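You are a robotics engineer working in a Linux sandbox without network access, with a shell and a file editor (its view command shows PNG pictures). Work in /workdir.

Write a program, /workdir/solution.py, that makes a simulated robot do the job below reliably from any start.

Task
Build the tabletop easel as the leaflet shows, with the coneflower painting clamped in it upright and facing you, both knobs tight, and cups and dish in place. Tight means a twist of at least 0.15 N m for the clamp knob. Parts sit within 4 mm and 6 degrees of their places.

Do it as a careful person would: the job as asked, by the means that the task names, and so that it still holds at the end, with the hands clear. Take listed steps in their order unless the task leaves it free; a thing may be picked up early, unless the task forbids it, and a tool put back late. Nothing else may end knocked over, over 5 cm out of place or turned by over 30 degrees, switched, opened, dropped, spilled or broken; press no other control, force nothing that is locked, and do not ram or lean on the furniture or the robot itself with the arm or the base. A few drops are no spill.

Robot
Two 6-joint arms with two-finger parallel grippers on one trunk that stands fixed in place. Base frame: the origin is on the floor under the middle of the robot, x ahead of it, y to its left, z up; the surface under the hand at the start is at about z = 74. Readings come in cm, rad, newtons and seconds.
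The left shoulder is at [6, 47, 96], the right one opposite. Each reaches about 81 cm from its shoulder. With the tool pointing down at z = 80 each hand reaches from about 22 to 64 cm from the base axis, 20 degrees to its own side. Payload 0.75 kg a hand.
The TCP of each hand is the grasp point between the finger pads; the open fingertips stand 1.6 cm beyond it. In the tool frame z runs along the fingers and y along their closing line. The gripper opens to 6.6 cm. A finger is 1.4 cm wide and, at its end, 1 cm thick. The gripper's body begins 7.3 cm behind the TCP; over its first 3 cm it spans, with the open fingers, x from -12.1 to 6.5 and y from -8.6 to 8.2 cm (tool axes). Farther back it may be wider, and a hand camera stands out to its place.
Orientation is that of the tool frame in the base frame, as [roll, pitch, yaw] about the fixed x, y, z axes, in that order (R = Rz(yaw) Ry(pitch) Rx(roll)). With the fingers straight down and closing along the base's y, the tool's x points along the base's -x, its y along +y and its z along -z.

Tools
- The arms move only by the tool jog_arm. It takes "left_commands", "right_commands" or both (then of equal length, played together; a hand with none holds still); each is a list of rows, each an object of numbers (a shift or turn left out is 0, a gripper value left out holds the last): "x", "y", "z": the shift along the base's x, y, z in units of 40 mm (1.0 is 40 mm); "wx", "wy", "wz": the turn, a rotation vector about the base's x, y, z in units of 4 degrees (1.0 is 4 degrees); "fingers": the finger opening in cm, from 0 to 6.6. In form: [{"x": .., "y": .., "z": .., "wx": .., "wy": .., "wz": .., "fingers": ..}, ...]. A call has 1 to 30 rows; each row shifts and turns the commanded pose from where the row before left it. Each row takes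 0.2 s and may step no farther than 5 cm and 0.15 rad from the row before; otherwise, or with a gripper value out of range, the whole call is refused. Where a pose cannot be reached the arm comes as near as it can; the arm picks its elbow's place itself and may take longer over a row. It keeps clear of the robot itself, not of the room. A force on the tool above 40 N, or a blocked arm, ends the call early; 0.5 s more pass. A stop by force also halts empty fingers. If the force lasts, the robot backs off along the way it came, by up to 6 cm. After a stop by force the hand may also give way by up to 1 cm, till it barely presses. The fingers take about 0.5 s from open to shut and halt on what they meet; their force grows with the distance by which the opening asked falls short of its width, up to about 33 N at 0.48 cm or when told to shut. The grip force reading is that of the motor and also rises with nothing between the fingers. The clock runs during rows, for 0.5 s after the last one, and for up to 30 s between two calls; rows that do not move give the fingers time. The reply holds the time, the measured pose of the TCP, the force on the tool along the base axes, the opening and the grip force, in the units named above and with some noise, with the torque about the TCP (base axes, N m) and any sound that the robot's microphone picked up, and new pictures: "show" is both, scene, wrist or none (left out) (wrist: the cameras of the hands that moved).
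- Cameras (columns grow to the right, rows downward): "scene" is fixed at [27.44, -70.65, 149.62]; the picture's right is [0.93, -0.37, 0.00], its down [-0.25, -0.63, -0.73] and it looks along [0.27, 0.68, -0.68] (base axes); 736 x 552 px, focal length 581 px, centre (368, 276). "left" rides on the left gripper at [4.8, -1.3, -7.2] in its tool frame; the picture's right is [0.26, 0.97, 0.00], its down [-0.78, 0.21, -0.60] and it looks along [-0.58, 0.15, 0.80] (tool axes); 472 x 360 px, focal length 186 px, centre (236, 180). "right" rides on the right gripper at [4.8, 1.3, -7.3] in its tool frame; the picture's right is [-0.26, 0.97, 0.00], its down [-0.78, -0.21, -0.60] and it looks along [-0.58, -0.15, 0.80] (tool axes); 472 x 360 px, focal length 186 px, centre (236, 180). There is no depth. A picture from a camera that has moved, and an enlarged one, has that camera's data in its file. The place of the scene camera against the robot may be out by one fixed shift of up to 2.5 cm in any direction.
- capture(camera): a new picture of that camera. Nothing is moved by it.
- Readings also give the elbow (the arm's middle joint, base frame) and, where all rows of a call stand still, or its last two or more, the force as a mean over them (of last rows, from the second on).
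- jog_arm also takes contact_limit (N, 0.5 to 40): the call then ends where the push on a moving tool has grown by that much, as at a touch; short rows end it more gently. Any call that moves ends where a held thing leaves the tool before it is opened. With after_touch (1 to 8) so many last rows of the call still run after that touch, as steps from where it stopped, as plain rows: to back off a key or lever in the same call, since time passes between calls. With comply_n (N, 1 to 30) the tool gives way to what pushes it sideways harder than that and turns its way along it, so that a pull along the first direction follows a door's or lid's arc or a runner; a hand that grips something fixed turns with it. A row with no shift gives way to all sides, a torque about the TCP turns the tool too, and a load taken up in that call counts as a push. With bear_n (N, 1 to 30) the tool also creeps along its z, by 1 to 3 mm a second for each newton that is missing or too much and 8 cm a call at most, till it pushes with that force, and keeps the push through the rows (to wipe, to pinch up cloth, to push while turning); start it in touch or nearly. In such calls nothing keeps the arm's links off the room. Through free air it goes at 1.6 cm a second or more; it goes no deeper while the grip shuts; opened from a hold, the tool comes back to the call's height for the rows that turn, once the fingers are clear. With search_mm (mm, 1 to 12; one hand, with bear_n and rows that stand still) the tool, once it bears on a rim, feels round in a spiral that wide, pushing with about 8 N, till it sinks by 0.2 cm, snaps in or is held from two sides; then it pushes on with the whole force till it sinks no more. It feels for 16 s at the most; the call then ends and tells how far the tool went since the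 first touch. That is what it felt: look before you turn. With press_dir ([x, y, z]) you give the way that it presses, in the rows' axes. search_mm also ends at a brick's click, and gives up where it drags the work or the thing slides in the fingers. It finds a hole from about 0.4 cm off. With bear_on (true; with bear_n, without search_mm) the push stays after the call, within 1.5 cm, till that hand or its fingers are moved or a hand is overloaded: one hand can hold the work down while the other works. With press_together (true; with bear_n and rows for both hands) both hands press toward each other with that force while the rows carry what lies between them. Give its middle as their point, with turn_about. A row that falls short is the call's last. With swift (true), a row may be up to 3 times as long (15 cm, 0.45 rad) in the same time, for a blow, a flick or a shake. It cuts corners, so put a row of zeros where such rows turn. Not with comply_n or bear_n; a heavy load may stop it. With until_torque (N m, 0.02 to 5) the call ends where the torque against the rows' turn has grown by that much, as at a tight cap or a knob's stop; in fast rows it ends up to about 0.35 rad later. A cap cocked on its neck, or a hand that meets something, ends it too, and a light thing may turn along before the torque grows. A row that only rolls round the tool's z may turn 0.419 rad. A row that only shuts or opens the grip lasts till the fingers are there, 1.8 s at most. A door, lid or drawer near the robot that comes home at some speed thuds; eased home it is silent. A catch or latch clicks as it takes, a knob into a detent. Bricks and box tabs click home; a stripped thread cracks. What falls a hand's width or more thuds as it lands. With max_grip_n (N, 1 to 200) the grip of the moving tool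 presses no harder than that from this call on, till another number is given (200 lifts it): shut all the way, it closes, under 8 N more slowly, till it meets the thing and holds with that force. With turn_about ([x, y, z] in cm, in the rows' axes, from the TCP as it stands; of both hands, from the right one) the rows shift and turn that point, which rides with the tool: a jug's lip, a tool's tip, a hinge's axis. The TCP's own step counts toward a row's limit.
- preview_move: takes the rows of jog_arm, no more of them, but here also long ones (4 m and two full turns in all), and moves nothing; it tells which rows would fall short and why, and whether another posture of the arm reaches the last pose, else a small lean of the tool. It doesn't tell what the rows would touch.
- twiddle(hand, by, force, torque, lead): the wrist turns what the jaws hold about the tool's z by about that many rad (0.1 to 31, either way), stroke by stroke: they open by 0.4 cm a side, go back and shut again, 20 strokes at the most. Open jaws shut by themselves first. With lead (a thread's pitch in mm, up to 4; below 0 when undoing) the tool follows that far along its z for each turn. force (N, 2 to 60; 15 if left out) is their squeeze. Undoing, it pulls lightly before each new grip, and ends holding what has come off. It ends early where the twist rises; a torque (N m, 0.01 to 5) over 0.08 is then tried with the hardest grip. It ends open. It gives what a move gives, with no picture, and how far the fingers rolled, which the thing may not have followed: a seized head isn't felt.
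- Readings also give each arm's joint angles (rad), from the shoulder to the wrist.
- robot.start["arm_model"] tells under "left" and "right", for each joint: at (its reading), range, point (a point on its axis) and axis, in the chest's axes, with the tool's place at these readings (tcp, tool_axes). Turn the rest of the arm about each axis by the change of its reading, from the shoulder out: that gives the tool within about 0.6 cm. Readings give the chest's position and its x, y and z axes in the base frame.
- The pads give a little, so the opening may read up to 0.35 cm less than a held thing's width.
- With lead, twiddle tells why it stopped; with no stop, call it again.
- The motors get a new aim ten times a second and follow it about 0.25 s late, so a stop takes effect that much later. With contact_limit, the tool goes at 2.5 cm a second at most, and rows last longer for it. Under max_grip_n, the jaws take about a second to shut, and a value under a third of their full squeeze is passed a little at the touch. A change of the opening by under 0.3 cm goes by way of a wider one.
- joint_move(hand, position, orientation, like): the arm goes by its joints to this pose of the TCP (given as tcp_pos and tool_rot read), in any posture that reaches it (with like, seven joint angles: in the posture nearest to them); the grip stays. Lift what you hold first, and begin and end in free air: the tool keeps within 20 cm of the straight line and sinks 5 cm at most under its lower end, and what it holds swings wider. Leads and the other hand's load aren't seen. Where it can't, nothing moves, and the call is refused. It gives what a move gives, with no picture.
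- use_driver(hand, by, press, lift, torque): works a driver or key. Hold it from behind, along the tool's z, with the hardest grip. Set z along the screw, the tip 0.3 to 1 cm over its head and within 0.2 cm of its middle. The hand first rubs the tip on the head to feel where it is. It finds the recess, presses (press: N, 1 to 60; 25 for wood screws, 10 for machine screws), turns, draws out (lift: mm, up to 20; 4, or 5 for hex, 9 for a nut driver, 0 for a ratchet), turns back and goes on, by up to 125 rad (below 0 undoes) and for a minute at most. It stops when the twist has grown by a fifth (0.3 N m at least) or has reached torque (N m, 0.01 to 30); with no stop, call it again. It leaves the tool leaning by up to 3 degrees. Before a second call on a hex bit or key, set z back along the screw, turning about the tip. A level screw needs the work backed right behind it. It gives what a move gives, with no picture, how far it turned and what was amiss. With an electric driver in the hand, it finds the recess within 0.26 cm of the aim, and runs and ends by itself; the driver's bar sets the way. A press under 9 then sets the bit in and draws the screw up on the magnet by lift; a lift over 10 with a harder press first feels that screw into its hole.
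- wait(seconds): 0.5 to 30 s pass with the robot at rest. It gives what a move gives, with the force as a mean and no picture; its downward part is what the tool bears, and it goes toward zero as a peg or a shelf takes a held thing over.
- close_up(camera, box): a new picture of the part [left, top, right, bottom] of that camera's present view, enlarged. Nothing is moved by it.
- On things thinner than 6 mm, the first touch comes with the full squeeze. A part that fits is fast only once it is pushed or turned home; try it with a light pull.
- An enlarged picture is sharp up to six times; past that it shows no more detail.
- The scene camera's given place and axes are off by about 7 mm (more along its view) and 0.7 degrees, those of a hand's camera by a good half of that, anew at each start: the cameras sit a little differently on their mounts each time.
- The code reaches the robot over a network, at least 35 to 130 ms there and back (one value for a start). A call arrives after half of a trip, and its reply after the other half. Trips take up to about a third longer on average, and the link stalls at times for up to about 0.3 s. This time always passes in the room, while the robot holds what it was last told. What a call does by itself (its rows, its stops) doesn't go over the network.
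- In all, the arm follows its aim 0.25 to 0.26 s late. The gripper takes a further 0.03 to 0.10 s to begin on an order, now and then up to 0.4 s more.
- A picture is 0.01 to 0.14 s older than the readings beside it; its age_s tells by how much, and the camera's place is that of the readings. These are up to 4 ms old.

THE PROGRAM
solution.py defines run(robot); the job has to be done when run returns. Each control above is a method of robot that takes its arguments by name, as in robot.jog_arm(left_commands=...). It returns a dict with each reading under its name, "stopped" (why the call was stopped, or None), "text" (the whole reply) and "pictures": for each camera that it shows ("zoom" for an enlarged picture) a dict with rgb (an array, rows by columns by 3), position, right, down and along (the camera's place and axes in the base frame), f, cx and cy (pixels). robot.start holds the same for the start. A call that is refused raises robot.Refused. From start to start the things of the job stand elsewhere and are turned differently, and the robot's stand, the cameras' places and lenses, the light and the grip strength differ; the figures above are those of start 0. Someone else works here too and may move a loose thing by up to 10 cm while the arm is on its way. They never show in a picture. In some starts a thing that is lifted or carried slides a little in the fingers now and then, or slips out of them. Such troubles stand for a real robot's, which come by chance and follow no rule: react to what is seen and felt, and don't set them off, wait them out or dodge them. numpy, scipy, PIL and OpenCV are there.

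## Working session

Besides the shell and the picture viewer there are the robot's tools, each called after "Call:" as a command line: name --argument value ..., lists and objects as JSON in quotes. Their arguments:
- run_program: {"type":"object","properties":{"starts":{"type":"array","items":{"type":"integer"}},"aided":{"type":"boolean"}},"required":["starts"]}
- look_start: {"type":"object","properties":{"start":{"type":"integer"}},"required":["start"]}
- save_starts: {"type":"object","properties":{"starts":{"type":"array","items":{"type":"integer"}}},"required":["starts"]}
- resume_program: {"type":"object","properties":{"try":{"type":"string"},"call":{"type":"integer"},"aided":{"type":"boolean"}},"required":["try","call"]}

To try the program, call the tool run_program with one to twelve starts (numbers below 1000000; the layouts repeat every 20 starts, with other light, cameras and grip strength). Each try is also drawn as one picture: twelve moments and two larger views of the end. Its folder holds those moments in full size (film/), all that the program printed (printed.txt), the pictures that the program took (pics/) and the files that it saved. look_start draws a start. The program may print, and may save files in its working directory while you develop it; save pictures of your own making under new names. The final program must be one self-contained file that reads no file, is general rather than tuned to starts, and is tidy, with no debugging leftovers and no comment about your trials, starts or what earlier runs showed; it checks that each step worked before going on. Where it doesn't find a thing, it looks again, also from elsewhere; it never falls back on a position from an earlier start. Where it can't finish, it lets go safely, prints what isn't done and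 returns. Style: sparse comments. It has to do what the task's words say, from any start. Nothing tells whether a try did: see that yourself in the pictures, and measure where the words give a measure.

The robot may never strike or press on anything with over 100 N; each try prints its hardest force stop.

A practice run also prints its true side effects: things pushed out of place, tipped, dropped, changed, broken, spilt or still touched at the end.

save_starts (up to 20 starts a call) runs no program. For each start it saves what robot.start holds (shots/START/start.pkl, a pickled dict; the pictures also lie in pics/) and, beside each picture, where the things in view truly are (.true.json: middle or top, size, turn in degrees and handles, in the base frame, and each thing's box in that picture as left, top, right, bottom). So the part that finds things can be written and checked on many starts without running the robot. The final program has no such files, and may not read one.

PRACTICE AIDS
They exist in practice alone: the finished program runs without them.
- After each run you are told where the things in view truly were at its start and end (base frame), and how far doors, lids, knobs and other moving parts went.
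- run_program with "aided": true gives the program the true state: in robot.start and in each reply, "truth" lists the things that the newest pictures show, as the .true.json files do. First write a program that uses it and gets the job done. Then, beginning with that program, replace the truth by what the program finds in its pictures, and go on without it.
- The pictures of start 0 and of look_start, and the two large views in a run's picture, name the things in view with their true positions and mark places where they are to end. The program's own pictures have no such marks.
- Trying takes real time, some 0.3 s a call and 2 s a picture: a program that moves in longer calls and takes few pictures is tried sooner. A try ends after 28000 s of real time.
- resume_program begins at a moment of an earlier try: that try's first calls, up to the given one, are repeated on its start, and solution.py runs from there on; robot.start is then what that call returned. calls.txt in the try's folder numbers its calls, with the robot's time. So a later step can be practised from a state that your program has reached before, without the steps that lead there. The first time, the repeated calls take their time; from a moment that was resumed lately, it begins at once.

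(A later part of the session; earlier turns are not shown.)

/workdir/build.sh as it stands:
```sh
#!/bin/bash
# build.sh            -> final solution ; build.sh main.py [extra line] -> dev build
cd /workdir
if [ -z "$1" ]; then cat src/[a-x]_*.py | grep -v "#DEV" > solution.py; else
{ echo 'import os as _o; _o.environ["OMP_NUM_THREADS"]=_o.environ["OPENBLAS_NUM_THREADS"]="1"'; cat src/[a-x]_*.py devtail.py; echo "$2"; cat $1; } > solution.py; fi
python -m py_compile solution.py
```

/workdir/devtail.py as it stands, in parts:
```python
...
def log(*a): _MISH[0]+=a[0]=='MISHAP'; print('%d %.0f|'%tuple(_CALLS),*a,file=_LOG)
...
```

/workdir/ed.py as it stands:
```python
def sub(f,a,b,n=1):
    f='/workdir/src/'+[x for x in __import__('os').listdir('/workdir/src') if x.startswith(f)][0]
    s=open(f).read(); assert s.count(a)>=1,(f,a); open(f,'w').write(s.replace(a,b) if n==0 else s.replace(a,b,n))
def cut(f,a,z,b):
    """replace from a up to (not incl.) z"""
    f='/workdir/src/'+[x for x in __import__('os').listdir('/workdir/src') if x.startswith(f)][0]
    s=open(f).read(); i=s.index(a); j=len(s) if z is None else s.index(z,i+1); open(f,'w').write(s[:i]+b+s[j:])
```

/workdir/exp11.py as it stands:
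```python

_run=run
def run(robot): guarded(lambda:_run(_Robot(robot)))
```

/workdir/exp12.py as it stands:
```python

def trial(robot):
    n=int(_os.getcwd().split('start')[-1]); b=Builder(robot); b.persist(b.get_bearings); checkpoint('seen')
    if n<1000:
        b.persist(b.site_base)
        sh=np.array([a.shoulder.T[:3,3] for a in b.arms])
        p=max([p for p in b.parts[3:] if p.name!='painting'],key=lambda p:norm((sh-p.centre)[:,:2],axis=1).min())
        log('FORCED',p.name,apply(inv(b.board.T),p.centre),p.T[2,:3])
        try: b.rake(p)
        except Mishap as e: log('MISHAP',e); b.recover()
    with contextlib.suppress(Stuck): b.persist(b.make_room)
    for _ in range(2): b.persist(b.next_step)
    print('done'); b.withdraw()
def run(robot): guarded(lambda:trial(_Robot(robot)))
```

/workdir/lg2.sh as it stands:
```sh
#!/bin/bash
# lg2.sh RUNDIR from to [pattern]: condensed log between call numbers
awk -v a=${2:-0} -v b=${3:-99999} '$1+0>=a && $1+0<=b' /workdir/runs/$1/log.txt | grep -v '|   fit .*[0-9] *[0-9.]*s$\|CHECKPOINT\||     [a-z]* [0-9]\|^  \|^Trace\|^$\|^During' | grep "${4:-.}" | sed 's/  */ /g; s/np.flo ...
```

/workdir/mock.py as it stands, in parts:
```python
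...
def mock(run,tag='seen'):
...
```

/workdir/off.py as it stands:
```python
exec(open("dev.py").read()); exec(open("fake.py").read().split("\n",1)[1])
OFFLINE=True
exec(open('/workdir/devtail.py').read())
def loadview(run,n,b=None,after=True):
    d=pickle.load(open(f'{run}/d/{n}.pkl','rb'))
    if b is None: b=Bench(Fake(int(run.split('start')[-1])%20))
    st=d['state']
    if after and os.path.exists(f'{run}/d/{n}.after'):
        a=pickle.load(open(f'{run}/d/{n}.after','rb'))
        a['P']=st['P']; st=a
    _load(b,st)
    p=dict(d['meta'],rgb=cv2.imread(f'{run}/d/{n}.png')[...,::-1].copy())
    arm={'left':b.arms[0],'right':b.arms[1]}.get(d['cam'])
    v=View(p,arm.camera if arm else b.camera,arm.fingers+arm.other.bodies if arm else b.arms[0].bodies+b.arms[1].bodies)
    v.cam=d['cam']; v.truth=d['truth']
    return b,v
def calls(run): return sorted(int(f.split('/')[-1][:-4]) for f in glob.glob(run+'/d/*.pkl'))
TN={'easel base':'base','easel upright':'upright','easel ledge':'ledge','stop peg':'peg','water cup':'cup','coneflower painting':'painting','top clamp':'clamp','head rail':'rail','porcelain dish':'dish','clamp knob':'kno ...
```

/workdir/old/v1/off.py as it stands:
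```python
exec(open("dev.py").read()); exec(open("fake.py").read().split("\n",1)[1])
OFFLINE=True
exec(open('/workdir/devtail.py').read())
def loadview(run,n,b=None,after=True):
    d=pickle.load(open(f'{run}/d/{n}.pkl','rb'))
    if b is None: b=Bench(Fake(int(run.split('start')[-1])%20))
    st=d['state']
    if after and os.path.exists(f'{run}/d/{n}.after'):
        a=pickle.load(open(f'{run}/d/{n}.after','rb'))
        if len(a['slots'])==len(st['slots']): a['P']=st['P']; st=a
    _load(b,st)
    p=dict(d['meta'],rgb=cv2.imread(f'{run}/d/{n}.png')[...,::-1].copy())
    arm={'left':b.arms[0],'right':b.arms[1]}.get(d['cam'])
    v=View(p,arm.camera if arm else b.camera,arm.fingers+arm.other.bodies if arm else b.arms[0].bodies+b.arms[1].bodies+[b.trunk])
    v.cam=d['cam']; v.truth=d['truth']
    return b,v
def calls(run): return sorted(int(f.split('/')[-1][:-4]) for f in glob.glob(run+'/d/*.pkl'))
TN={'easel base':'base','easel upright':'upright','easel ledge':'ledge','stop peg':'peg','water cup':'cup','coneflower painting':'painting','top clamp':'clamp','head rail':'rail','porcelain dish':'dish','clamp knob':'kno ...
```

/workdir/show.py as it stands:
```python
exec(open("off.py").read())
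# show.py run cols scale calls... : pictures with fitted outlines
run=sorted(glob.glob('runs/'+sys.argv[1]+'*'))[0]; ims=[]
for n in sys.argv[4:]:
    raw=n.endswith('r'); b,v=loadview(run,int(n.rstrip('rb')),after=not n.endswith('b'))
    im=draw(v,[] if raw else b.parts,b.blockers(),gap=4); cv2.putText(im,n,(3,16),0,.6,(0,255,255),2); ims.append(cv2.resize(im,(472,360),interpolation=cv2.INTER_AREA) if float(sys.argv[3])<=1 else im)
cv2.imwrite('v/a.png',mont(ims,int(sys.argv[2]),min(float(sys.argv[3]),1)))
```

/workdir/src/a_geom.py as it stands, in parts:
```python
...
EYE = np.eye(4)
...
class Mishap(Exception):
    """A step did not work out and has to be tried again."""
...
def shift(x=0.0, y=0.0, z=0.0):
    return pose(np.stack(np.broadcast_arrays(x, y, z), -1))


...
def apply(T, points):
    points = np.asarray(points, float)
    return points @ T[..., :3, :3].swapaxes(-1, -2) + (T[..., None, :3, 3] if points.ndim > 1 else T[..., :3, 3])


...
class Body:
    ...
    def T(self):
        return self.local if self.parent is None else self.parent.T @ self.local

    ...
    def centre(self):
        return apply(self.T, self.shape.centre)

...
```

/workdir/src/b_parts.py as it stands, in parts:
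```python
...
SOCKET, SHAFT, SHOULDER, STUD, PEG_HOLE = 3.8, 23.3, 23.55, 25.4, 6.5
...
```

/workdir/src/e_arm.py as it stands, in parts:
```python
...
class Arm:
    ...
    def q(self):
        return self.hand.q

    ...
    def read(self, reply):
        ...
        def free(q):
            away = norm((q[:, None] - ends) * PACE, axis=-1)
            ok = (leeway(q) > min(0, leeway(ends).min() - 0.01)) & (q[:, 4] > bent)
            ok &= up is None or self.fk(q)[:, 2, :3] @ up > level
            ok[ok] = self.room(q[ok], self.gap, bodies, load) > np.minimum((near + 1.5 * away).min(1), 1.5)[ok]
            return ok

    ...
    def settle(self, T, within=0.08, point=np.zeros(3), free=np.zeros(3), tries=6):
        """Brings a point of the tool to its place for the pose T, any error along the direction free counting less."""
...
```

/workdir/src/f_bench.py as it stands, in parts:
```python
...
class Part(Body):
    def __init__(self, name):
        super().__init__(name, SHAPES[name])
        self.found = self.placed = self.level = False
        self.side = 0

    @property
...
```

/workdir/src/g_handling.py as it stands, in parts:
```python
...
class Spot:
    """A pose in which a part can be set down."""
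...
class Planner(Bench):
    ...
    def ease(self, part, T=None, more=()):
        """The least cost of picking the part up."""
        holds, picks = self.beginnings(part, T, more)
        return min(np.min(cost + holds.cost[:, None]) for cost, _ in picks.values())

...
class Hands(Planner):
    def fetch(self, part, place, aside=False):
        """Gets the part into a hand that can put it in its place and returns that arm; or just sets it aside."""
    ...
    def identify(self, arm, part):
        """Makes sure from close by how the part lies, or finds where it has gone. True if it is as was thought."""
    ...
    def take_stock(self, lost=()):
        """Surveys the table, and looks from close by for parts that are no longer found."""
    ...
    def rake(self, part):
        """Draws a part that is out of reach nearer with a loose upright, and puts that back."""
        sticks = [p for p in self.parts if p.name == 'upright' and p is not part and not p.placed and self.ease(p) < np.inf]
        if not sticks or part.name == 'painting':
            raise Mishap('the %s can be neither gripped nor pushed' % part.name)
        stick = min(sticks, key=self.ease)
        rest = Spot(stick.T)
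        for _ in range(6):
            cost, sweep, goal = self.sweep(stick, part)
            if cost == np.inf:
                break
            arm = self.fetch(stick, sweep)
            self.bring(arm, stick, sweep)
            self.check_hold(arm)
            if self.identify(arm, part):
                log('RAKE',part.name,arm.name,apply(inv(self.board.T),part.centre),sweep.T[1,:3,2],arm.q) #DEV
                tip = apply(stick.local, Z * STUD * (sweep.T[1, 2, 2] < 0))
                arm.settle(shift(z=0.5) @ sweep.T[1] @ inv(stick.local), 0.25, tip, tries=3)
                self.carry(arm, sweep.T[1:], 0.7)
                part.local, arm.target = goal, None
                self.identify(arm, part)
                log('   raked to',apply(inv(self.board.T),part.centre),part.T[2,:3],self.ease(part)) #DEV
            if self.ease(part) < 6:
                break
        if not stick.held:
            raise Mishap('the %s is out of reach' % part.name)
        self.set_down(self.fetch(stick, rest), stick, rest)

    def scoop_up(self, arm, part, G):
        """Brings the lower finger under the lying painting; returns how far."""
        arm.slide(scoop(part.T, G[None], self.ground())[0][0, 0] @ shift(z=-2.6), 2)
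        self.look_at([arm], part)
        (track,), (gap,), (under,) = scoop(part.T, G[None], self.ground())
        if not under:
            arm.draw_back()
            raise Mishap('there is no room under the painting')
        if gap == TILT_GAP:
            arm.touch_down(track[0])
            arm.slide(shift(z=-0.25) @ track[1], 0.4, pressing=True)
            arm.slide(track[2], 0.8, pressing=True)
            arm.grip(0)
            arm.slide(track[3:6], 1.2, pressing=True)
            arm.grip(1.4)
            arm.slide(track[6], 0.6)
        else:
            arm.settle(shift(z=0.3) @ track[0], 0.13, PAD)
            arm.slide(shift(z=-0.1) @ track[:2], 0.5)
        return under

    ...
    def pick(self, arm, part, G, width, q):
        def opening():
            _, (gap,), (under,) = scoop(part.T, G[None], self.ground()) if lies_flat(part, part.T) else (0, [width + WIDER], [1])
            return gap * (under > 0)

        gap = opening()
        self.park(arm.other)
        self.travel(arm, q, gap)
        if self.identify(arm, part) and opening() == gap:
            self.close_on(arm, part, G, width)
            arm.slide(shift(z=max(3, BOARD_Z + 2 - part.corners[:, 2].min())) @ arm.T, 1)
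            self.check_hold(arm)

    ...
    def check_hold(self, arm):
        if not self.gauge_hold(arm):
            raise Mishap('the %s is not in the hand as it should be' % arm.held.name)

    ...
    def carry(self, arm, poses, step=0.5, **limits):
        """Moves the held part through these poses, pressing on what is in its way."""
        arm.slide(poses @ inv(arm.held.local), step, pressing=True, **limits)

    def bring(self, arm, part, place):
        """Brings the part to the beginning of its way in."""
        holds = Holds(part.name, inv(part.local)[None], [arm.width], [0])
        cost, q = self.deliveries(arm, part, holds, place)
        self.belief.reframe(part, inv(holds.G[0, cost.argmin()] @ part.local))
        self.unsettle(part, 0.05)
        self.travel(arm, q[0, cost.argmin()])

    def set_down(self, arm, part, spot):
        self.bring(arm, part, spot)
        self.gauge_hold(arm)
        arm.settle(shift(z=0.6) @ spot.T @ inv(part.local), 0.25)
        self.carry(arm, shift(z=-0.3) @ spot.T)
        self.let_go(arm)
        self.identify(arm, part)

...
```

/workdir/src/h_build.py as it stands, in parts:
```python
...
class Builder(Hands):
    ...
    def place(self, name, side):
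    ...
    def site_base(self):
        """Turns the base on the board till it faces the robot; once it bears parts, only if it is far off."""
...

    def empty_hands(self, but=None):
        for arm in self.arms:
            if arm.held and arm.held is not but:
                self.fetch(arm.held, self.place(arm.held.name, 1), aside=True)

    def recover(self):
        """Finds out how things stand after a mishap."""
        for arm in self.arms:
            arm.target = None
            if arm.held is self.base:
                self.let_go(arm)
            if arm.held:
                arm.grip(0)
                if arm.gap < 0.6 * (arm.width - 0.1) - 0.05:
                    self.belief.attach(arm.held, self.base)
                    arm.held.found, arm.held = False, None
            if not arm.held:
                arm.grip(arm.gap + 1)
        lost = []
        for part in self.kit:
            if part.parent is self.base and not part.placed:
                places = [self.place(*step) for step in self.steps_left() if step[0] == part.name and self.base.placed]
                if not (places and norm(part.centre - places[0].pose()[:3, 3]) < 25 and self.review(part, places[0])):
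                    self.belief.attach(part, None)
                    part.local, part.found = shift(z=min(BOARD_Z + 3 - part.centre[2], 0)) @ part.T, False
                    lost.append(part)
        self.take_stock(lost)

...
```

Call:
run_program --starts '[1001,1006,1004,22,25,29,31,33,35,36]'

```text
start 1001: the program ran to its end; ended at 406 s after 218 calls; force stops 0; side effects: none; picture: runs/032_start1001/film.png
truly, at the start (base frame, cm): easel base middle [44.5, -6.6, 78.3], turned -91.0 degrees; easel upright middle [48.6, 13.2, 76.6], turned -91.0 degrees; stop peg middle [64.1, 9.8, 76.8], turned 42.0 degrees; water cup middle [67.1, 34.3, 76.9], turned -63.0 degrees; easel upright middle [48.6, 8.2, 76.6], turned -91.0 degrees; stop peg middle [70.6, -34.5, 75.7], turned -66.0 degrees; water cup middle [53.5, 39.3, 75.8], turned 31.0 degrees; easel ledge middle [34.6, -39.5, 76.2], turned 88.0 degrees; coneflower painting middle [61.1, 22.4, 75.3], turned -163.0 degrees; top clamp middle [53.0, -35.9, 75.9], turned -23.0 degrees; head rail middle [64.7, -31.8, 75.7], turned -85.0 degrees; porcelain dish middle [69.3, -12.4, 75.5], turned 9.0 degrees; clamp knob middle [48.0, 17.5, 75.9], turned 148.0 degrees; clamp knob middle [58.7, -23.2, 75.9], turned 69.0 degrees; easel board middle [50.2, -6.7, 75.6], turned -91.0 degrees
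truly, at the end (base frame, cm): easel base middle [44.5, -6.8, 78.3], turned -91.0 degrees; easel upright middle [49.2, -12.5, 89.8], turned -92.0 degrees; stop peg middle [64.1, 9.8, 76.8], turned 42.0 degrees; water cup middle [67.1, 34.3, 76.9], turned -63.0 degrees; easel upright middle [49.5, -1.5, 89.8], turned -91.0 degrees; stop peg middle [70.6, -34.5, 75.7], turned -66.0 degrees; water cup middle [53.5, 39.3, 75.8], turned 31.0 degrees; easel ledge middle [34.6, -39.5, 76.2], turned 88.0 degrees; coneflower painting middle [61.1, 22.4, 75.3], turned -163.0 degrees; top clamp middle [53.0, -35.9, 75.9], turned -23.0 degrees; head rail middle [64.7, -31.8, 75.7], turned -85.0 degrees; porcelain dish middle [39.6, -23.1, 76.0], turned -45.0 degrees; clamp knob middle [48.0, 17.5, 75.9], turned 148.0 degrees; clamp knob middle [58.7, -23.2, 75.9], turned 69.0 degrees
done

start 1006: the program ran to its end; ended at 460 s after 214 calls; force stops 0; side effects: none; picture: runs/032_start1006/film.png
truly, at the start (base frame, cm): easel base middle [39.9, 9.0, 78.3], turned -90.0 degrees; easel upright middle [43.7, 28.9, 76.6], turned -90.0 degrees; stop peg middle [53.1, 5.9, 76.8], turned -71.0 degrees; water cup middle [49.3, 43.8, 76.9], turned -92.0 degrees; easel upright middle [43.7, 23.9, 76.6], turned -90.0 degrees; stop peg middle [59.7, -20.7, 76.8], turned 62.0 degrees; water cup middle [63.8, 26.9, 76.4], turned -53.0 degrees; easel ledge middle [31.9, -14.0, 76.2], turned 89.0 degrees; coneflower painting middle [39.5, 41.7, 76.7], turned -90.0 degrees; top clamp middle [40.1, -21.2, 76.5], turned -80.0 degrees; head rail middle [52.4, -13.7, 75.7], turned 24.0 degrees; porcelain dish middle [58.2, -1.2, 76.0], turned -158.0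 degrees; clamp knob middle [61.1, 20.4, 75.9], turned -36.0 degrees; clamp knob middle [66.9, 9.0, 74.8], turned -90.0 degrees; easel board middle [45.5, 9.0, 75.6], turned -90.0 degrees
truly, at the end (base frame, cm): easel base middle [39.9, 9.0, 78.3], turned -90.0 degrees; easel upright middle [44.7, 3.5, 89.8], turned -90.0 degrees; stop peg middle [35.7, -32.4, 75.8], turned -105.0 degrees; water cup middle [49.3, 43.8, 76.9], turned -92.0 degrees; easel upright middle [44.7, 14.5, 89.8], turned -90.0 degrees; stop peg middle [59.7, -20.7, 76.8], turned 62.0 degrees; water cup middle [63.8, 26.9, 76.3], turned -53.0 degrees; easel ledge middle [32.0, -14.0, 76.2], turned 89.0 degrees; coneflower painting middle [39.5, 41.7, 76.7], turned -90.0 degrees; top clamp middle [40.1, -21.2, 76.5], turned -80.0 degrees; head rail middle [52.4, -13.7, 75.7], turned 24.0 degrees; porcelain dish middle [57.5, 37.3, 76.0], turned -90.0 degrees; clamp knob middle [61.1, 20.4, 75.9], turned -36.0 degrees; clamp knob middle [66.9, 9.0, 74.8], turned -90.0 degrees
done

start 1004: the program ran to its end; ended at 286 s after 152 calls; force stops 0; side effects: none; picture: runs/032_start1004/film.png
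truly, at the start (base frame, cm): easel base middle [39.9, -1.0, 78.3], turned -90.0 degrees; easel upright middle [43.7, 18.9, 76.6], turned -90.0 degrees; stop peg middle [55.5, -18.0, 76.8], turned 50.0 degrees; water cup middle [54.1, 47.0, 75.8], turned -141.0 degrees; easel upright middle [43.7, 13.9, 76.6], turned -90.0 degrees; stop peg middle [33.8, -15.6, 76.8], turned -151.0 degrees; water cup middle [63.7, 17.0, 76.4], turned -10.0 degrees; easel ledge middle [31.9, -29.7, 76.2], turned 68.0 degrees; coneflower painting middle [39.5, 31.7, 76.7], turned -90.0 degrees; top clamp middle [42.5, -24.5, 76.7], turned -90.0 degrees; head rail middle [58.4, -34.0, 75.7], turned -160.0 degrees; porcelain dish middle [52.1, -24.3, 76.0], turned 45.0 degrees; clamp knob middle [61.5, 24.0, 75.9], turned 163.0 degrees; clamp knob middle [65.4, -17.6, 74.8], turned 25.0 degrees; easel board middle [45.5, -1.0, 75.6], turned -90.0 degrees
truly, at the end (base frame, cm): easel base middle [39.8, -1.0, 78.3], turned -90.0 degrees; easel upright middle [44.6, -6.5, 89.8], turned -90.0 degrees; stop peg middle [55.5, -18.0, 76.8], turned 50.0 degrees; water cup middle [54.1, 47.0, 75.8], turned -141.0 degrees; easel upright middle [44.7, 4.5, 89.8], turned -90.0 degrees; stop peg middle [33.8, -15.6, 76.8], turned -151.0 degrees; water cup middle [63.7, 17.0, 76.4], turned -10.0 degrees; easel ledge middle [31.9, -29.7, 76.2], turned 68.0 degrees; coneflower painting middle [39.5, 31.7, 76.7], turned -90.0 degrees; top clamp middle [42.5, -24.5, 76.7], turned -90.0 degrees; head rail middle [58.4, -34.0, 75.7], turned -160.0 degrees; porcelain dish middle [52.1, -24.3, 76.0], turned 45.0 degrees; clamp knob middle [61.5, 24.0, 75.9], turned 163.0 degrees; clamp knob middle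 [65.4, -17.6, 74.8], turned 25.0 degrees
done

start 22: the program ran to its end; ended at 471 s after 240 calls; force stops 0; side effects: none; picture: runs/032_start22/film.png
truly, at the start (base frame, cm): easel base middle [44.3, -6.0, 78.3], turned -90.0 degrees; easel upright middle [48.3, 13.9, 76.6], turned -90.0 degrees; stop peg middle [44.1, 17.4, 76.8], turned 106.0 degrees; water cup middle [65.3, 37.2, 76.5], turned 95.0 degrees; easel upright middle [48.3, 8.9, 76.6], turned -90.0 degrees; stop peg middle [56.5, 5.0, 76.8], turned 65.0 degrees; water cup middle [53.9, 25.2, 76.9], turned 175.0 degrees; easel ledge middle [36.8, -29.5, 76.2], turned -90.0 degrees; coneflower painting middle [44.2, 26.7, 76.7], turned -90.0 degrees; top clamp middle [46.9, -29.5, 76.7], turned -90.0 degrees; head rail middle [57.3, -22.6, 75.7], turned -26.0 degrees; porcelain dish middle [71.4, -27.2, 74.9], turned 150.0 degrees; clamp knob middle [69.5, -18.5, 74.8], turned -179.0 degrees; clamp knob middle [63.9, 5.3, 75.9], turned 13.0 degrees; easel board middle [50.0, -6.0, 75.6], turned -90.0 degrees
truly, at the end (base frame, cm): easel base middle [44.3, -6.0, 78.3], turned -90.0 degrees; easel upright middle [49.1, -11.5, 89.8], turned -90.0 degrees; stop peg middle [44.1, 17.4, 76.8], turned 106.0 degrees; water cup middle [65.3, 37.2, 76.5], turned 95.0 degrees; easel upright middle [49.2, -0.5, 89.8], turned -90.0 degrees; stop peg middle [53.4, 41.3, 74.7], turned -163.0 degrees; water cup middle [53.9, 25.2, 76.9], turned 175.0 degrees; easel ledge middle [36.8, -29.5, 76.2], turned -90.0 degrees; coneflower painting middle [44.2, 26.7, 76.7], turned -90.0 degrees; top clamp middle [46.9, -29.5, 76.7], turned -90.0 degrees; head rail middle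 [57.3, -22.6, 75.7], turned -26.0 degrees; porcelain dish middle [71.4, -27.2, 74.9], turned 150.0 degrees; clamp knob middle [69.5, -18.5, 74.8], turned -179.0 degrees; clamp knob middle [60.0, 7.6, 75.9], turned 31.0 degrees
done

start 25: the program ran to its end; ended at 259 s after 144 calls; force stops 0; side effects: te upright0 is still touched; picture: runs/032_start25/film.png
truly, at the start (base frame, cm): easel base middle [39.2, 1.7, 78.3], turned -90.0 degrees; easel upright middle [43.1, 21.6, 76.6], turned -90.0 degrees; stop peg middle [53.1, -18.0, 76.8], turned 63.0 degrees; water cup middle [62.6, 24.2, 76.5], turned 139.0 degrees; easel upright middle [43.1, 16.6, 76.6], turned -90.0 degrees; stop peg middle [65.5, -3.0, 75.7], turned -100.0 degrees; water cup middle [45.1, 49.6, 75.8], turned 34.0 degrees; easel ledge middle [32.4, -29.4, 76.2], turned 99.0 degrees; coneflower painting middle [39.0, 34.4, 76.7], turned -90.0 degrees; top clamp middle [41.8, -21.8, 76.7], turned -90.0 degrees; head rail middle [53.2, -24.3, 75.7], turned 174.0 degrees; porcelain dish middle [67.0, -15.6, 74.9], turned -159.0 degrees; clamp knob middle [59.4, 15.8, 75.9], turned 128.0 degrees; clamp knob middle [53.6, -6.4, 75.9], turned -180.0 degrees; easel board middle [44.9, 1.7, 75.6], turned -90.0 degrees
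truly, at the end (base frame, cm): easel base middle [39.2, 1.7, 78.3], turned -90.0 degrees; easel upright middle [5.5, -73.3, 110.9], turned 178.0 degrees; stop peg middle [53.1, -18.0, 76.8], turned 63.0 degrees; water cup middle [62.6, 24.2, 76.5], turned 139.0 degrees; easel upright middle [43.1, 16.6, 76.6], turned -90.0 degrees; stop peg middle [65.5, -3.0, 75.7], turned -100.0 degrees; water cup middle [45.1, 49.6, 75.8], turned 34.0 degrees; easel ledge middle [32.4, -29.4, 76.2], turned 99.0 degrees; coneflower painting middle [39.0, 34.4, 76.7], turned -90.0 degrees; top clamp middle [41.8, -21.8, 76.7], turned -90.0 degrees; head rail middle [53.2, -24.3, 75.7], turned 174.0 degrees; porcelain dish middle [67.0, -15.6, 74.9], turned -159.0 degrees; clamp knob middle [59.4, 15.8, 75.9], turned 128.0 degrees; clamp knob middle [53.6, -6.4, 75.9], turned -180.0 degrees
CAPPED

start 29: the program ran to its end; ended at 366 s after 175 calls; force stops 0; side effects: none; picture: runs/032_start29/film.png
truly, at the start (base frame, cm): easel base middle [39.8, 9.0, 78.3], turned -90.0 degrees; easel upright middle [43.7, 28.9, 76.6], turned -90.0 degrees; stop peg middle [60.4, -4.2, 76.8], turned 169.0 degrees; water cup middle [59.8, 48.6, 76.9], turned -90.0 degrees; easel upright middle [43.7, 23.9, 76.6], turned -90.0 degrees; stop peg middle [44.1, -10.7, 76.8], turned -89.0 degrees; water cup middle [51.3, 38.0, 76.9], turned 176.0 degrees; easel ledge middle [32.4, -14.5, 76.2], turned -90.0 degrees; coneflower painting middle [39.5, 41.7, 76.7], turned -90.0 degrees; top clamp middle [46.9, -22.6, 75.9], turned -68.0 degrees; head rail middle [61.9, -16.3, 75.7], turned -89.0 degrees; porcelain dish middle [54.3, -4.3, 76.0], turned -70.0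 degrees; clamp knob middle [59.7, 31.8, 75.9], turned -70.0 degrees; easel board middle [45.5, 9.0, 75.6], turned -90.0 degrees; tabletop easel leaflet middle [75.5, 39.2, 87.3], turned -90.0 degrees
truly, at the end (base frame, cm): easel base middle [39.9, 9.0, 78.3], turned -90.0 degrees; easel upright middle [44.7, 3.5, 89.8], turned -90.0 degrees; water cup middle [59.8, 48.6, 76.9], turned -90.0 degrees; easel upright middle [44.7, 14.5, 89.8], turned -90.0 degrees; stop peg middle [44.1, -10.7, 76.8], turned -89.0 degrees; water cup middle [51.3, 38.0, 76.9], turned 176.0 degrees; easel ledge middle [32.5, -14.5, 76.2], turned -90.0 degrees; coneflower painting middle [39.5, 41.7, 76.7], turned -90.0 degrees; top clamp middle [46.9, -22.6, 75.9], turned -68.0 degrees; head rail middle [61.9, -16.3, 75.7], turned -89.0 degrees; porcelain dish middle [54.3, -4.3, 76.0], turned -70.0 degrees; clamp knob middle [59.7, 31.8, 75.9], turned -70.0 degrees; clamp knob middle [65.8, 10.2, 74.8], turned -23.0 degrees
done

start 31: the program ran to its end; ended at 586 s after 298 calls; force stops 0; side effects: none; picture: runs/032_start31/film.png
truly, at the start (base frame, cm): easel base middle [37.9, -3.3, 78.3], turned -176.0 degrees; easel upright middle [43.7, 18.9, 76.6], turned -90.0 degrees; stop peg middle [51.3, 28.5, 76.8], turned 150.0 degrees; water cup middle [61.7, 40.4, 76.9], turned 85.0 degrees; easel upright middle [43.7, 13.9, 76.6], turned -90.0 degrees; stop peg middle [62.8, -28.7, 75.7], turned -45.0 degrees; water cup middle [60.6, 34.3, 76.9], turned -11.0 degrees; easel ledge middle [32.4, -24.5, 76.2], turned -90.0 degrees; coneflower painting middle [39.5, 31.7, 76.7], turned -90.0 degrees; top clamp middle [40.5, -32.8, 76.6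], turned -92.0 degrees; head rail middle [49.5, -24.5, 75.7], turned -90.0 degrees; porcelain dish middle [57.1, -10.1, 76.0], turned 109.0 degrees; clamp knob middle [63.5, 8.4, 74.8], turned -24.0 degrees; clamp knob middle [57.7, 0.2, 75.9], turned 179.0 degrees; easel board middle [45.5, -1.0, 75.6], turned -90.0 degrees
truly, at the end (base frame, cm): easel base middle [40.1, -1.1, 78.3], turned -90.0 degrees; easel upright middle [44.9, -6.7, 89.8], turned -90.0 degrees; stop peg middle [51.3, 28.5, 76.8], turned 150.0 degrees; water cup middle [61.7, 40.4, 76.9], turned 85.0 degrees; easel upright middle [45.0, 4.3, 89.8], turned -90.0 degrees; stop peg middle [62.8, -28.7, 75.7], turned -45.0 degrees; water cup middle [60.6, 34.3, 76.9], turned -10.0 degrees; easel ledge middle [32.5, -24.5, 76.2], turned -90.0 degrees; coneflower painting middle [39.5, 31.7, 76.7], turned -90.0 degrees; top clamp middle [40.5, -32.8, 76.6], turned -92.0 degrees; head rail middle [49.5, -24.5, 75.7], turned -90.0 degrees; porcelain dish middle [56.0, -11.5, 76.0], turned 90.0 degrees; clamp knob middle [51.5, 34.9, 75.9], turned -88.0 degrees; clamp knob middle [57.6, -22.1, 75.9], turned -156.0 degrees
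done

start 33: the program ran to its end; ended at 356 s after 197 calls; force stops 0; side effects: none; picture: runs/032_start33/film.png
truly, at the start (base frame, cm): easel base middle [44.9, -6.0, 78.3], turned -90.0 degrees; easel upright middle [48.7, 13.9, 76.6], turned -90.0 degrees; stop peg middle [56.7, 27.0, 76.8], turned -102.0 degrees; water cup middle [60.5, 41.8, 75.8], turned -54.0 degrees; easel upright middle [48.7, 8.9, 76.6], turned -90.0 degrees; stop peg middle [32.9, 2.0, 75.7], turned 86.0 degrees; water cup middle [49.0, 38.3, 75.8], turned -6.0 degrees; easel ledge middle [34.2, -26.7, 76.2], turned 92.0 degrees; coneflower painting middle [44.5, 26.7, 76.7], turned -90.0 degrees; top clamp middle [45.4, -36.4, 76.6], turned -76.0 degrees; head rail middle [54.5, -29.5, 75.7], turned -90.0 degrees; porcelain dish middle [63.4, -34.7, 76.0], turned -128.0 degrees; clamp knob middle [64.3, 30.5, 75.9], turned 7.0 degrees; clamp knob middle [68.8, 15.9, 75.2], turned 89.0 degrees; easel board middle [50.5, -6.0, 75.6], turned -90.0 degrees
truly, at the end (base frame, cm): easel base middle [44.9, -6.0, 78.3], turned -90.0 degrees; easel upright middle [49.7, -11.5, 89.8], turned -90.0 degrees; stop peg middle [56.7, 27.0, 76.8], turned -102.0 degrees; water cup middle [60.5, 41.8, 75.8], turned -54.0 degrees; easel upright middle [49.7, -0.5, 89.8], turned -90.0 degrees; stop peg middle [32.9, 2.0, 75.7], turned 86.0 degrees; water cup middle [49.0, 38.3, 75.8], turned -6.0 degrees; easel ledge middle [34.2, -26.7, 76.2], turned 92.0 degrees; coneflower painting middle [44.5, 26.7, 76.7], turned -90.0 degrees; top clamp middle [45.4, -36.4, 76.6], turned -76.0 degrees; head rail middle [54.5, -29.5, 75.7], turned -90.0 degrees; porcelain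 dish middle [63.4, -34.7, 76.0], turned -128.0 degrees; clamp knob middle [64.3, 30.5, 75.9], turned 7.0 degrees; clamp knob middle [68.4, 20.5, 75.2], turned 92.0 degrees
done

start 35: the program ran to its end; ended at 489 s after 248 calls; force stops 0; side effects: none; picture: runs/032_start35/film.png
truly, at the start (base frame, cm): easel base middle [43.5, -5.9, 78.3], turned -91.0 degrees; easel upright middle [47.8, 13.9, 76.6], turned -91.0 degrees; stop peg middle [70.2, -22.2, 75.7], turned 75.0 degrees; water cup middle [65.6, 13.4, 76.9], turned 177.0 degrees; easel upright middle [47.7, 8.9, 76.6], turned -91.0 degrees; stop peg middle [68.8, -27.8, 75.7], turned 78.0 degrees; water cup middle [54.6, 22.8, 76.9], turned 105.0 degrees; easel ledge middle [35.8, -33.7, 76.2], turned 60.0 degrees; coneflower painting middle [43.9, 26.8, 76.7], turned -91.0 degrees; top clamp middle [45.7, -29.4, 76.7], turned -91.0 degrees; head rail middle [52.7, -29.6, 75.7], turned -91.0 degrees; porcelain dish middle [61.4, -26.4, 76.0], turned 106.0 degrees; clamp knob middle [64.7, -12.3, 75.9], turned 23.0 degrees; clamp knob middle [72.1, -17.8, 74.8], turned -14.0 degrees; easel board middle [49.2, -6.0, 75.6], turned -91.0 degrees
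truly, at the end (base frame, cm): easel base middle [43.5, -5.9, 78.3], turned -91.0 degrees; easel upright middle [48.2, -11.5, 89.8], turned -91.0 degrees; stop peg middle [70.2, -22.2, 75.7], turned 75.0 degrees; water cup middle [65.6, 13.4, 76.9], turned 177.0 degrees; easel upright middle [48.5, -0.5, 89.8], turned -91.0 degrees; stop peg middle [68.8, -27.8, 75.7], turned 78.0 degrees; water cup middle [54.6, 22.8, 76.9], turned 105.0 degrees; easel ledge middle [35.8, -33.7, 76.2], turned 60.0 degrees; coneflower painting middle [43.9, 26.8, 76.7], turned -91.0 degrees; top clamp middle [45.7, -29.4, 76.7], turned -91.0 degrees; head rail middle [52.7, -29.6, 75.7], turned -91.0 degrees; porcelain dish middle [61.4, -26.4, 76.0], turned 106.0 degrees; clamp knob middle [57.4, -13.2, 75.9], turned 27.0 degrees; clamp knob middle [67.5, -20.1, 74.8], turned 2.0 degrees
done

start 36: the program ran to its end; ended at 481 s after 255 calls; force stops 0; side effects: none; picture: runs/032_start36/film.png
truly, at the start (base frame, cm): easel base middle [38.0, -2.9, 78.3], turned -91.0 degrees; easel upright middle [42.1, 17.0, 76.6], turned -91.0 degrees; stop peg middle [46.3, 27.2, 76.8], turned 65.0 degrees; water cup middle [60.6, 44.4, 75.8], turned 166.0 degrees; easel upright middle [42.0, 12.0, 76.6], turned -91.0 degrees; stop peg middle [59.6, 17.9, 76.8], turned 48.0 degrees; water cup middle [58.1, 25.4, 76.9], turned 82.0 degrees; easel ledge middle [31.6, -31.9, 76.2], turned 90.0 degrees; coneflower painting middle [38.0, 29.8, 76.7], turned -91.0 degrees; top clamp middle [40.3, -26.4, 76.7], turned -91.0 degrees; head rail middle [56.1, -17.4, 75.7], turned -173.0 degrees; porcelain dish middle [62.9, -29.6, 75.5], turned 171.0 degrees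; clamp knob middle [61.1, -6.0, 75.2], turned -69.0 degrees; easel board middle [43.6, -2.9, 75.6], turned -91.0 degrees
truly, at the end (base frame, cm): easel base middle [38.0, -2.8, 78.3], turned -91.0 degrees; easel upright middle [42.7, -8.4, 89.8], turned -91.0 degrees; stop peg middle [46.3, 27.2, 76.8], turned 65.0 degrees; water cup middle [60.6, 44.4, 75.8], turned 166.0 degrees; easel upright middle [42.9, 2.6, 89.8], turned -91.0 degrees; stop peg middle [59.6, 17.9, 76.8], turned 48.0 degrees; water cup middle [58.1, 25.4, 76.9], turned 82.0 degrees; easel ledge middle [31.6, -31.9, 76.2], turned 90.0 degrees; coneflower painting middle [38.0, 29.8, 76.7], turned -91.0 degrees; top clamp middle [40.3, -26.4, 76.7], turned -91.0 degrees; head rail middle [56.1, -17.4, 75.7], turned -173.0 degrees; porcelain dish middle [63.0, -29.6, 75.5], turned 171.0 degrees; clamp knob middle [49.5, -27.0, 75.9], turned -160.0 degrees; clamp knob middle [61.1, -6.0, 75.2], turned -69.0 degrees
done
```

```bash
cd /workdir; for r in runs/032*; do echo "== $r"; grep 'FORCED\|RAKE\|raked\|MISHAP\|ASIDE\|entered\|STOP\|SOUND\|SHOVE\|CAPPED\|Error' $r/log.txt | sed 's/  */ /g' | cut -c1-130 | head -16; done
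```

```text
== runs/032_start1001
40 94| ASIDE dish
107 223| entered to 1.43 [-0.01 -0.04] [ 2.2 -5.8 1.1]
175 336| entered to -0.52 [0.44 0.36] [ 5.2 0.2 14.7]
189 360| entered to 0.99 [-0.11 0.08] [-13.2 -4.4 -1.3]
== runs/032_start1004
74 164| entered to 1.11 [-0.01 0.04] [-0.7 -1.1 2.9]
118 230| entered to -0.16 [0.31 0.01] [-5.3 14.6 4.3]
130 251| entered to 0.78 [-0.09 0. ] [-5. 14.2 1.9]
== runs/032_start1006
43 124| ASIDE dish
77 184| ASIDE peg
135 321| entered to 1.17 [-0.09 -0.03] [-0.5 -1. 4.5]
184 410| entered to 1.34 [0.03 0. ] [ 2. -5.4 0.7]
== runs/032_start22
53 137| FORCED knob [13.88 11.4 0.77] [0. 0. 1.]
75 168| RAKE knob left [13.87 11.38 0.8 ] [-0.12 0.09 0.99] [-0.61 0.95 1.2 0.01 -0.74 -0.05]
79 177| raked to [ 9.9 13.76 0.79] [0. 0. 1.] 1.8690329621809445
96 200| ASIDE peg
159 333| entered to 1.41 [-0. 0.04] [ 1.3 1.5 -0.1]
229 448| entered to 0.98 [-0.02 -0.03] [3.3 1.4 3.4]
== runs/032_start25
46 119| FORCED peg [20.73 -4.64 0.65] [ 0. -0. 1.]
87 202| MISHAP the peg has gone
99 219| MISHAP no way was found to bring the upright to its place
108 228| MISHAP no way was found to bring the upright to its place
117 236| MISHAP no way was found to bring the upright to its place
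126 242| MISHAP no way was found to bring the upright to its place
135 249| MISHAP no way was found to bring the upright to its place
144 255| MISHAP no way was found to bring the upright to its place
144 255| CAPPED
== runs/032_start29
39 115| FORCED knob [20.45 1.37 -0.31] [-0. 0. 1.]
59 150| MISHAP the knob has gone
104 249| entered to 0.75 [ 0.31 -0.18] [ 2.9 -3.3 4.2]
165 344| entered to 1.01 [-0.06 0.04] [-10.5 16.1 -4.2]
== runs/032_start31
73 160| FORCED knob [12.25 1.22 0.8 ] [ 0. -0. 1.]
93 196| RAKE knob left [12.26 1.21 0.8 ] [-0.11 0.1 0.99] [-0.93 1.01 0.85 1.63 0.94 -1.97]
97 204| raked to [7.82 1.32 0.81] [ 0. -0. 1.] 3.010535830824513
109 221| ASIDE dish
139 281| ASIDE knob
168 346| ASIDE knob
229 472| entered to 1.05 [-0.01 -0.02] [-0.7 -2. 3.6]
277 552| entered to 0.98 [-0.11 -0.04] [-7.8 19.4 1.8]
== runs/032_start33
40 90| FORCED knob [18.37 21.97 0.23] [1. 0. 0.]
58 120| RAKE knob left [18.34 21.92 0.24] [-0.13 0.07 0.99] [-0.71 1.04 1.03 2.14 1.03 -2.31]
63 131| raked to [17.98 26.53 0.24] [1. 0. 0.] 1.8474544190563396
114 224| entered to 1.20 [0. 0.03] [ 0.2 -0.4 1.9]
187 335| entered to 1.23 [-0.08 0.01] [ 0.7 -0.4 2.5]
== runs/032_start35
38 98| FORCED knob [ 23.26 -11.31 -0.32] [0. 0. 1.]
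78 160| RAKE knob right [ 23.24 -11.34 -0.3 ] [-0.13 -0.06 0.99] [ 0.41 0.8 0.76 0.03 0.58 -0.01]
84 174| raked to [ 18.65 -13.72 -0.3 ] [-0. 0. 1.] 1.7676934992194384
114 222| ASIDE knob
122 256| MISHAP the knob is not where it was
163 341| entered to 1.40 [0.01 0.05] [ 0.7 -3. 2.3]
237 465| entered to 1.15 [-0.03 0.03] [-13. -6.9 0. ]
== runs/032_start36
42 99| FORCED knob [13.56 3.21 3. ] [-0. -0. 1.]
60 127| RAKE knob left [13.59 3.2 3. ] [-0.11 0.1 0.99] [-0.72 0.82 1.29 0.03 -0.43 -0.07]
66 142| raked to [13.6 3.2 3. ] [-0. -0. 1.] 1.2289419994387039
80 163| ASIDE knob
151 320| entered to -0.14 [ 0.43 -0.1 ] [ 1. -4.3 10.7]
164 341| entered to 0.71 [ 0.02 -0.07] [-1.4 4. 4.3]
224 434| entered to 0.91 [-0.11 0.03] [-7.2 19.4 1.9]
```

```bash
cd /workdir; W=150 ./lg2.sh 032_start35 114 135; grep '^12[0-2] ' runs/032_start35/log.txt | cut -c1-150; python show.py 032_start35 3 0.8 118 119 121 122; cp v/a.png v/b.png; grep '^5[5-9] ' runs/032_start29/log.txt | cut -c1-150 | head -20;  python show.py 032_start29 3 0.8 57 58 59; python - <<'EOF'
import cv2,numpy as np
a,b=cv2.imread('/workdir/v/b.png'),cv2.imread('/workdir/v/a.png'); w=max(a.shape[1],b.shape[1])
cv2.imwrite('/workdir/v/a.png',np.vstack([np.pad(x,((0,0),(0,w-x.shape[1]),(0,0))) for x in (a,b)]))
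EOF
```

```text
114 222| EASEL 0.83 [-5.62 0.12] -0.1
114 222| ASIDE knob
114 222| PLAN knob [('11.3', 'r', 'Spot'), ('11.3', 'r', 'Spot'), ('11.3', 'r', 'Spot')]
114 222| hold right [0. 0. 1.05] z [-0.43 0.25 -0.87] y [-0.5 -0.87 0. ] q [ 0.63 0.86 1.08 -0.31 0.71 0.64]
122 256| MISHAP the knob is not where it was
130 267| EASEL 0.84 [-5.63 0.11] -0.0
131 267| EASEL 0.81 [-5.63 0.11] -0.1
131 267| STEP upright 1
131 267| PLAN upright [('3.8', 'l', 'NoneType'), ('inf', 'r', 'NoneType')]
131 267| hold left [ 0. 0. 12.] z [1. 0. 0.] y [0. 1. 0.] q [-0.76 0.86 0.92 0. 1.34 -0.67]
120 252|   fit [119, 120] knob 0.89 n154 moved 0.06 1.4  0.37s
120 252|     knob 1.00 177 0.84 69 [ 0.01 -0.01  1.  ] [67.7 -9.9 75.9] 0
120 252|   fit [119, 120] knob 0.42 n257 moved 0.41 15.6  0.25s
120 252|     knob 0.80 302 0.40 -14 [-0.2  -0.16 -0.97] [67.5 -9.9 76.2] 0
120 252|   fit [119, 120] knob 0.87 n155 moved 0.02 0.7  0.23s
120 252|     knob 1.25 179 0.84 70 [ 0. -0.  1.] [67.7 -9.9 75.9] 0
122 256|   fit [122] knob 0.03 n112 moved 0.00 0.0 REJECT 0.22s
122 256| MISHAP the knob is not where it was
58 150|   fit [57, 58] upright 0.80 n479 moved 0.39 0.7  0.39s
58 150|    marks 17 -18
59 150|   fit [59] many 0.74 n130 moved 0.00 0.0  0.10s
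59 150|   fit [] knob 0.00 n0 moved 0.00 0.0 REJECT 0.00s
59 150|     knob 1.00 0 0.00 0 [-0.  0.  1.] [66.7 10.8 74.8] 0
59 150|   fit [59] knob 0.00 n0 moved 0.00 0.0 REJECT 0.00s
59 150|     knob 0.12 0 0.00 0 [-0.  0.  1.] [66.7 10.8 74.8] 0
59 150|   fit [59] knob 0.00 n0 moved 0.00 0.0 REJECT 0.00s
59 150|     knob 0.12 0 0.00 0 [-0.  0.  1.] [66.7 10.8 74.8] 0
59 150| MISHAP the knob has goneTraceback (most recent call last):
  File "/workdir/show.py", line 5, in <module>
    raw=n.endswith('r'); b,v=loadview(run,int(n.rstrip('rb')),after=not n.endswith('b'))
                             ~~~~~~~~^^^^^^^^^^^^^^^^^^^^^^^^^^^^^^^^^^^^^^^^^^^^^^^^^^^
  File "<string>", line 5, in loadview
FileNotFoundError: [Errno 2] No such file or directory: 'runs/032_start35/d/121.pkl'
```

View /workdir/v/a.png

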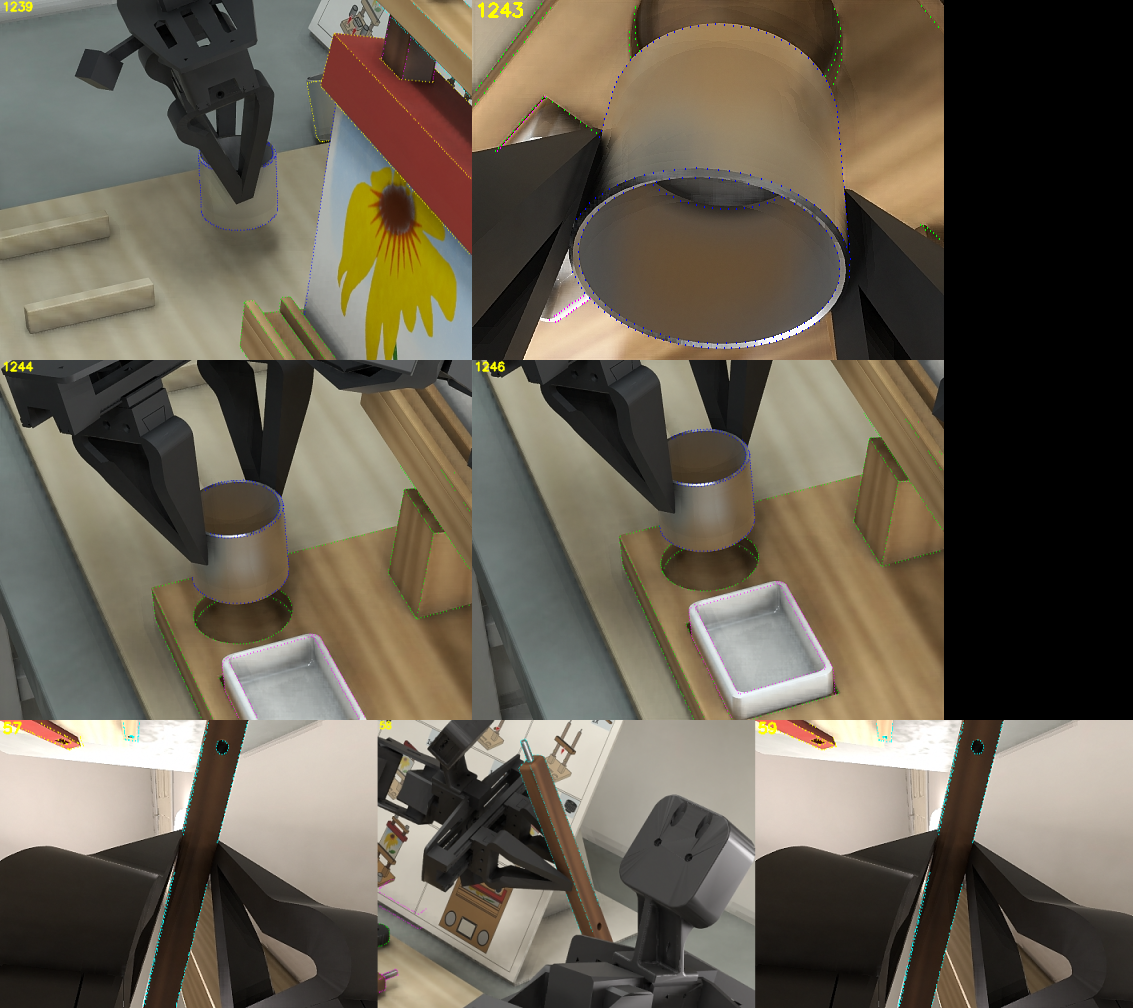

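```bash
cd /workdir; cat > t22.py <<'EOF'
from ed import *
cut('g','        stick = min(sticks, key=self.ease)','    def scoop_up(','''        stick = min(sticks, key=self.ease)
        for _ in range(6):
            cost, sweep, goal = self.sweep(stick, part)
            if cost == np.inf:
                break
            arm = self.fetch(stick, sweep)
            self.bring(arm, stick, sweep)
            self.check_hold(arm)
            log('RAKE',part.name,arm.name,apply(inv(self.board.T),part.centre),sweep.T[1,:3,2],arm.q) #DEV
            tip = apply(stick.local, Z * STUD * (sweep.T[1, 2, 2] < 0))
            arm.settle(shift(z=0.5) @ sweep.T[1] @ inv(stick.local), 0.25, tip, tries=3)
            self.carry(arm, sweep.T[1:], 0.7)
            part.local, arm.target = goal, None
            self.take_stock()
            log('   raked to',apply(inv(self.board.T),part.centre),part.T[2,:3],self.ease(part)) #DEV
            if not part.found or self.ease(part) < 6:
                break
        if not stick.held:
            raise Mishap('the %s is out of reach' % part.name)
        self.put_back(stick)

    def put_back(self, part):
        spot = Spot(part.origin)
        self.set_down(self.fetch(part, spot), part, spot)

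''')
sub('g','''        if self.identify(arm, part) and opening() == gap:
''','''        if self.identify(arm, part) and opening() == gap:
            part.origin = part.T
''')
sub('f','''        self.side = 0
''','''        self.side, self.origin = 0, EYE
''')
cut('h','    def empty_hands(','    def recover(','''    def empty_hands(self, but=None):
        for part in [arm.held for arm in self.arms if arm.held and arm.held is not but]:
            if part.name == 'upright':
                self.put_back(part)
            else:
                self.fetch(part, self.place(part.name, 1), aside=True)

''')
EOF
python t22.py; grep -n -A8 'def reframe' src/*.py; grep -n 'def T\b' -B2 -A4 src/a_geom.py; grep -n "origin" src/*.py | cut -c1-120
```

```text
src/a_geom.py:336:    def reframe(self, body, T):
src/a_geom.py-337-        """Takes another frame in the body, at T in the present one."""
src/a_geom.py-338-        change = np.eye(len(self.P))
src/a_geom.py-339-        change[self.slots[body], self.slots[body]] = adjoint(inv(T))
src/a_geom.py-340-        self.P, body.local = change @ self.P @ change.T, body.local @ T
src/a_geom.py-341-
src/a_geom.py-342-    def tie(self, body, other, frame, error, cm):
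src/a_geom.py-343-        """Takes in that the body, which seems off by error along the frame's x and y, is not off against the other."""
src/a_geom.py-344-        rates = self.rates(body, other, frame)[:2]
242-
243-    @property
244:    def T(self):
245-        return self.local if self.parent is None else self.parent.T @ self.local
246-
247-    @property
248-    def centre(self):
src/e_arm.py:122:    def origin(self):
src/e_arm.py:242:        path = [self.origin]
src/e_arm.py:257:        knots = np.array([self.origin] + list(path))
src/e_arm.py:267:        lead = self.aim - sag(self.origin) - self.origin
src/f_bench.py:9:        self.side, self.origin = 0, EYE
src/g_handling.py:640:        spot = Spot(part.origin)
src/g_handling.py:702:            part.origin = part.T
```

```bash
cd /workdir; sed -i 's/part\.origin/part.source/' src/g_handling.py; sed -i 's/self.side, self.origin = 0, EYE/self.side, self.source = 0, EYE/' src/f_bench.py; cat > t41.py <<'EOF'
exec(open("mock.py").read().split("if __name__")[0])
b=mock('032_start35'); b.site_base()
p=[q for q in b.kit if q.name=='knob'][0]; p=max([q for q in b.kit if q.name=='knob'],key=lambda q:q.centre[0]); p.local=shift(x=5)@p.local
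b.free(p); print('ease',b.ease(p),[a.held for a in b.arms],apply(inv(b.board.T),b.kit[1].centre),apply(inv(b.board.T),b.kit[2].centre))
EOF
python t41.py 2>&1 | cut -c1-140 | tail -14; ./build.sh exp11.py "LIMIT_=3400; MISH_=12; WALL_=5700"; rm -rf runs/032*/d runs/032*/pics runs/031*/d runs/031*/pics; cp -r src bak/src_033
```

```text
Traceback (most recent call last):
  File "/workdir/t41.py", line 1, in <module>
    exec(open("mock.py").read().split("if __name__")[0])
    ~~~~^^^^^^^^^^^^^^^^^^^^^^^^^^^^^^^^^^^^^^^^^^^^^^^^
  File "<string>", line 2
    exec(open("t20.py").read().split("
                                     ^
SyntaxError: unterminated string literal (detected at line 2)
```

```bash
cd /workdir; sed -i '1s/.*/exec(open("mock.py").read().rsplit("if __name__",1)[0])/' t41.py; python t41.py 2>&1 | cut -c1-140 | tail -14
```

```text
21 62|    marks 36 36
21 62| RAKE knob right [ 28.26 -11.31  -0.32] [-0.44 -0.19  0.88] [0.39 0.91 0.65 0.02 0.77 0.  ]
25 79|    raked to [ 23.49 -13.39  -0.3 ] [0. 0. 1.] 4.115036503096543
25 79| PLAN upright [('4.6', 'r', 'tuple'), ('inf', 'r', 'NoneType')]
25 79|    hold right [ 0. -0. 18.] z [-0.    0.26 -0.97] y [-1.  0.  0.] q [-0.   -0.45  0.9  -0.    0.6   0.  ]
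25 79|    to [ 0.  0. 12.] z [0.97 0.   0.26] y [0. 1. 0.]
27 87|    marks 36 36
30 96|    closing, off by [ 0. -0. -0.] [0 0 0]
31 97|    gap 1.88 for 1.98
35 109|    marks 36 36
35 109| PLAN upright [('0.6', 'l', 'NoneType')]
35 109|    hold left [-0.  0. 12.] z [0.97 0.   0.26] y [ 0.  1. -0.] q [-0.51  0.65  1.9  -1.31  1.32  1.74]
37 115|    marks 36 36
ease 3.434307868694462 [None, None] [-1.74 15.02  1.51] [-1.75 20.03  1.21]
```

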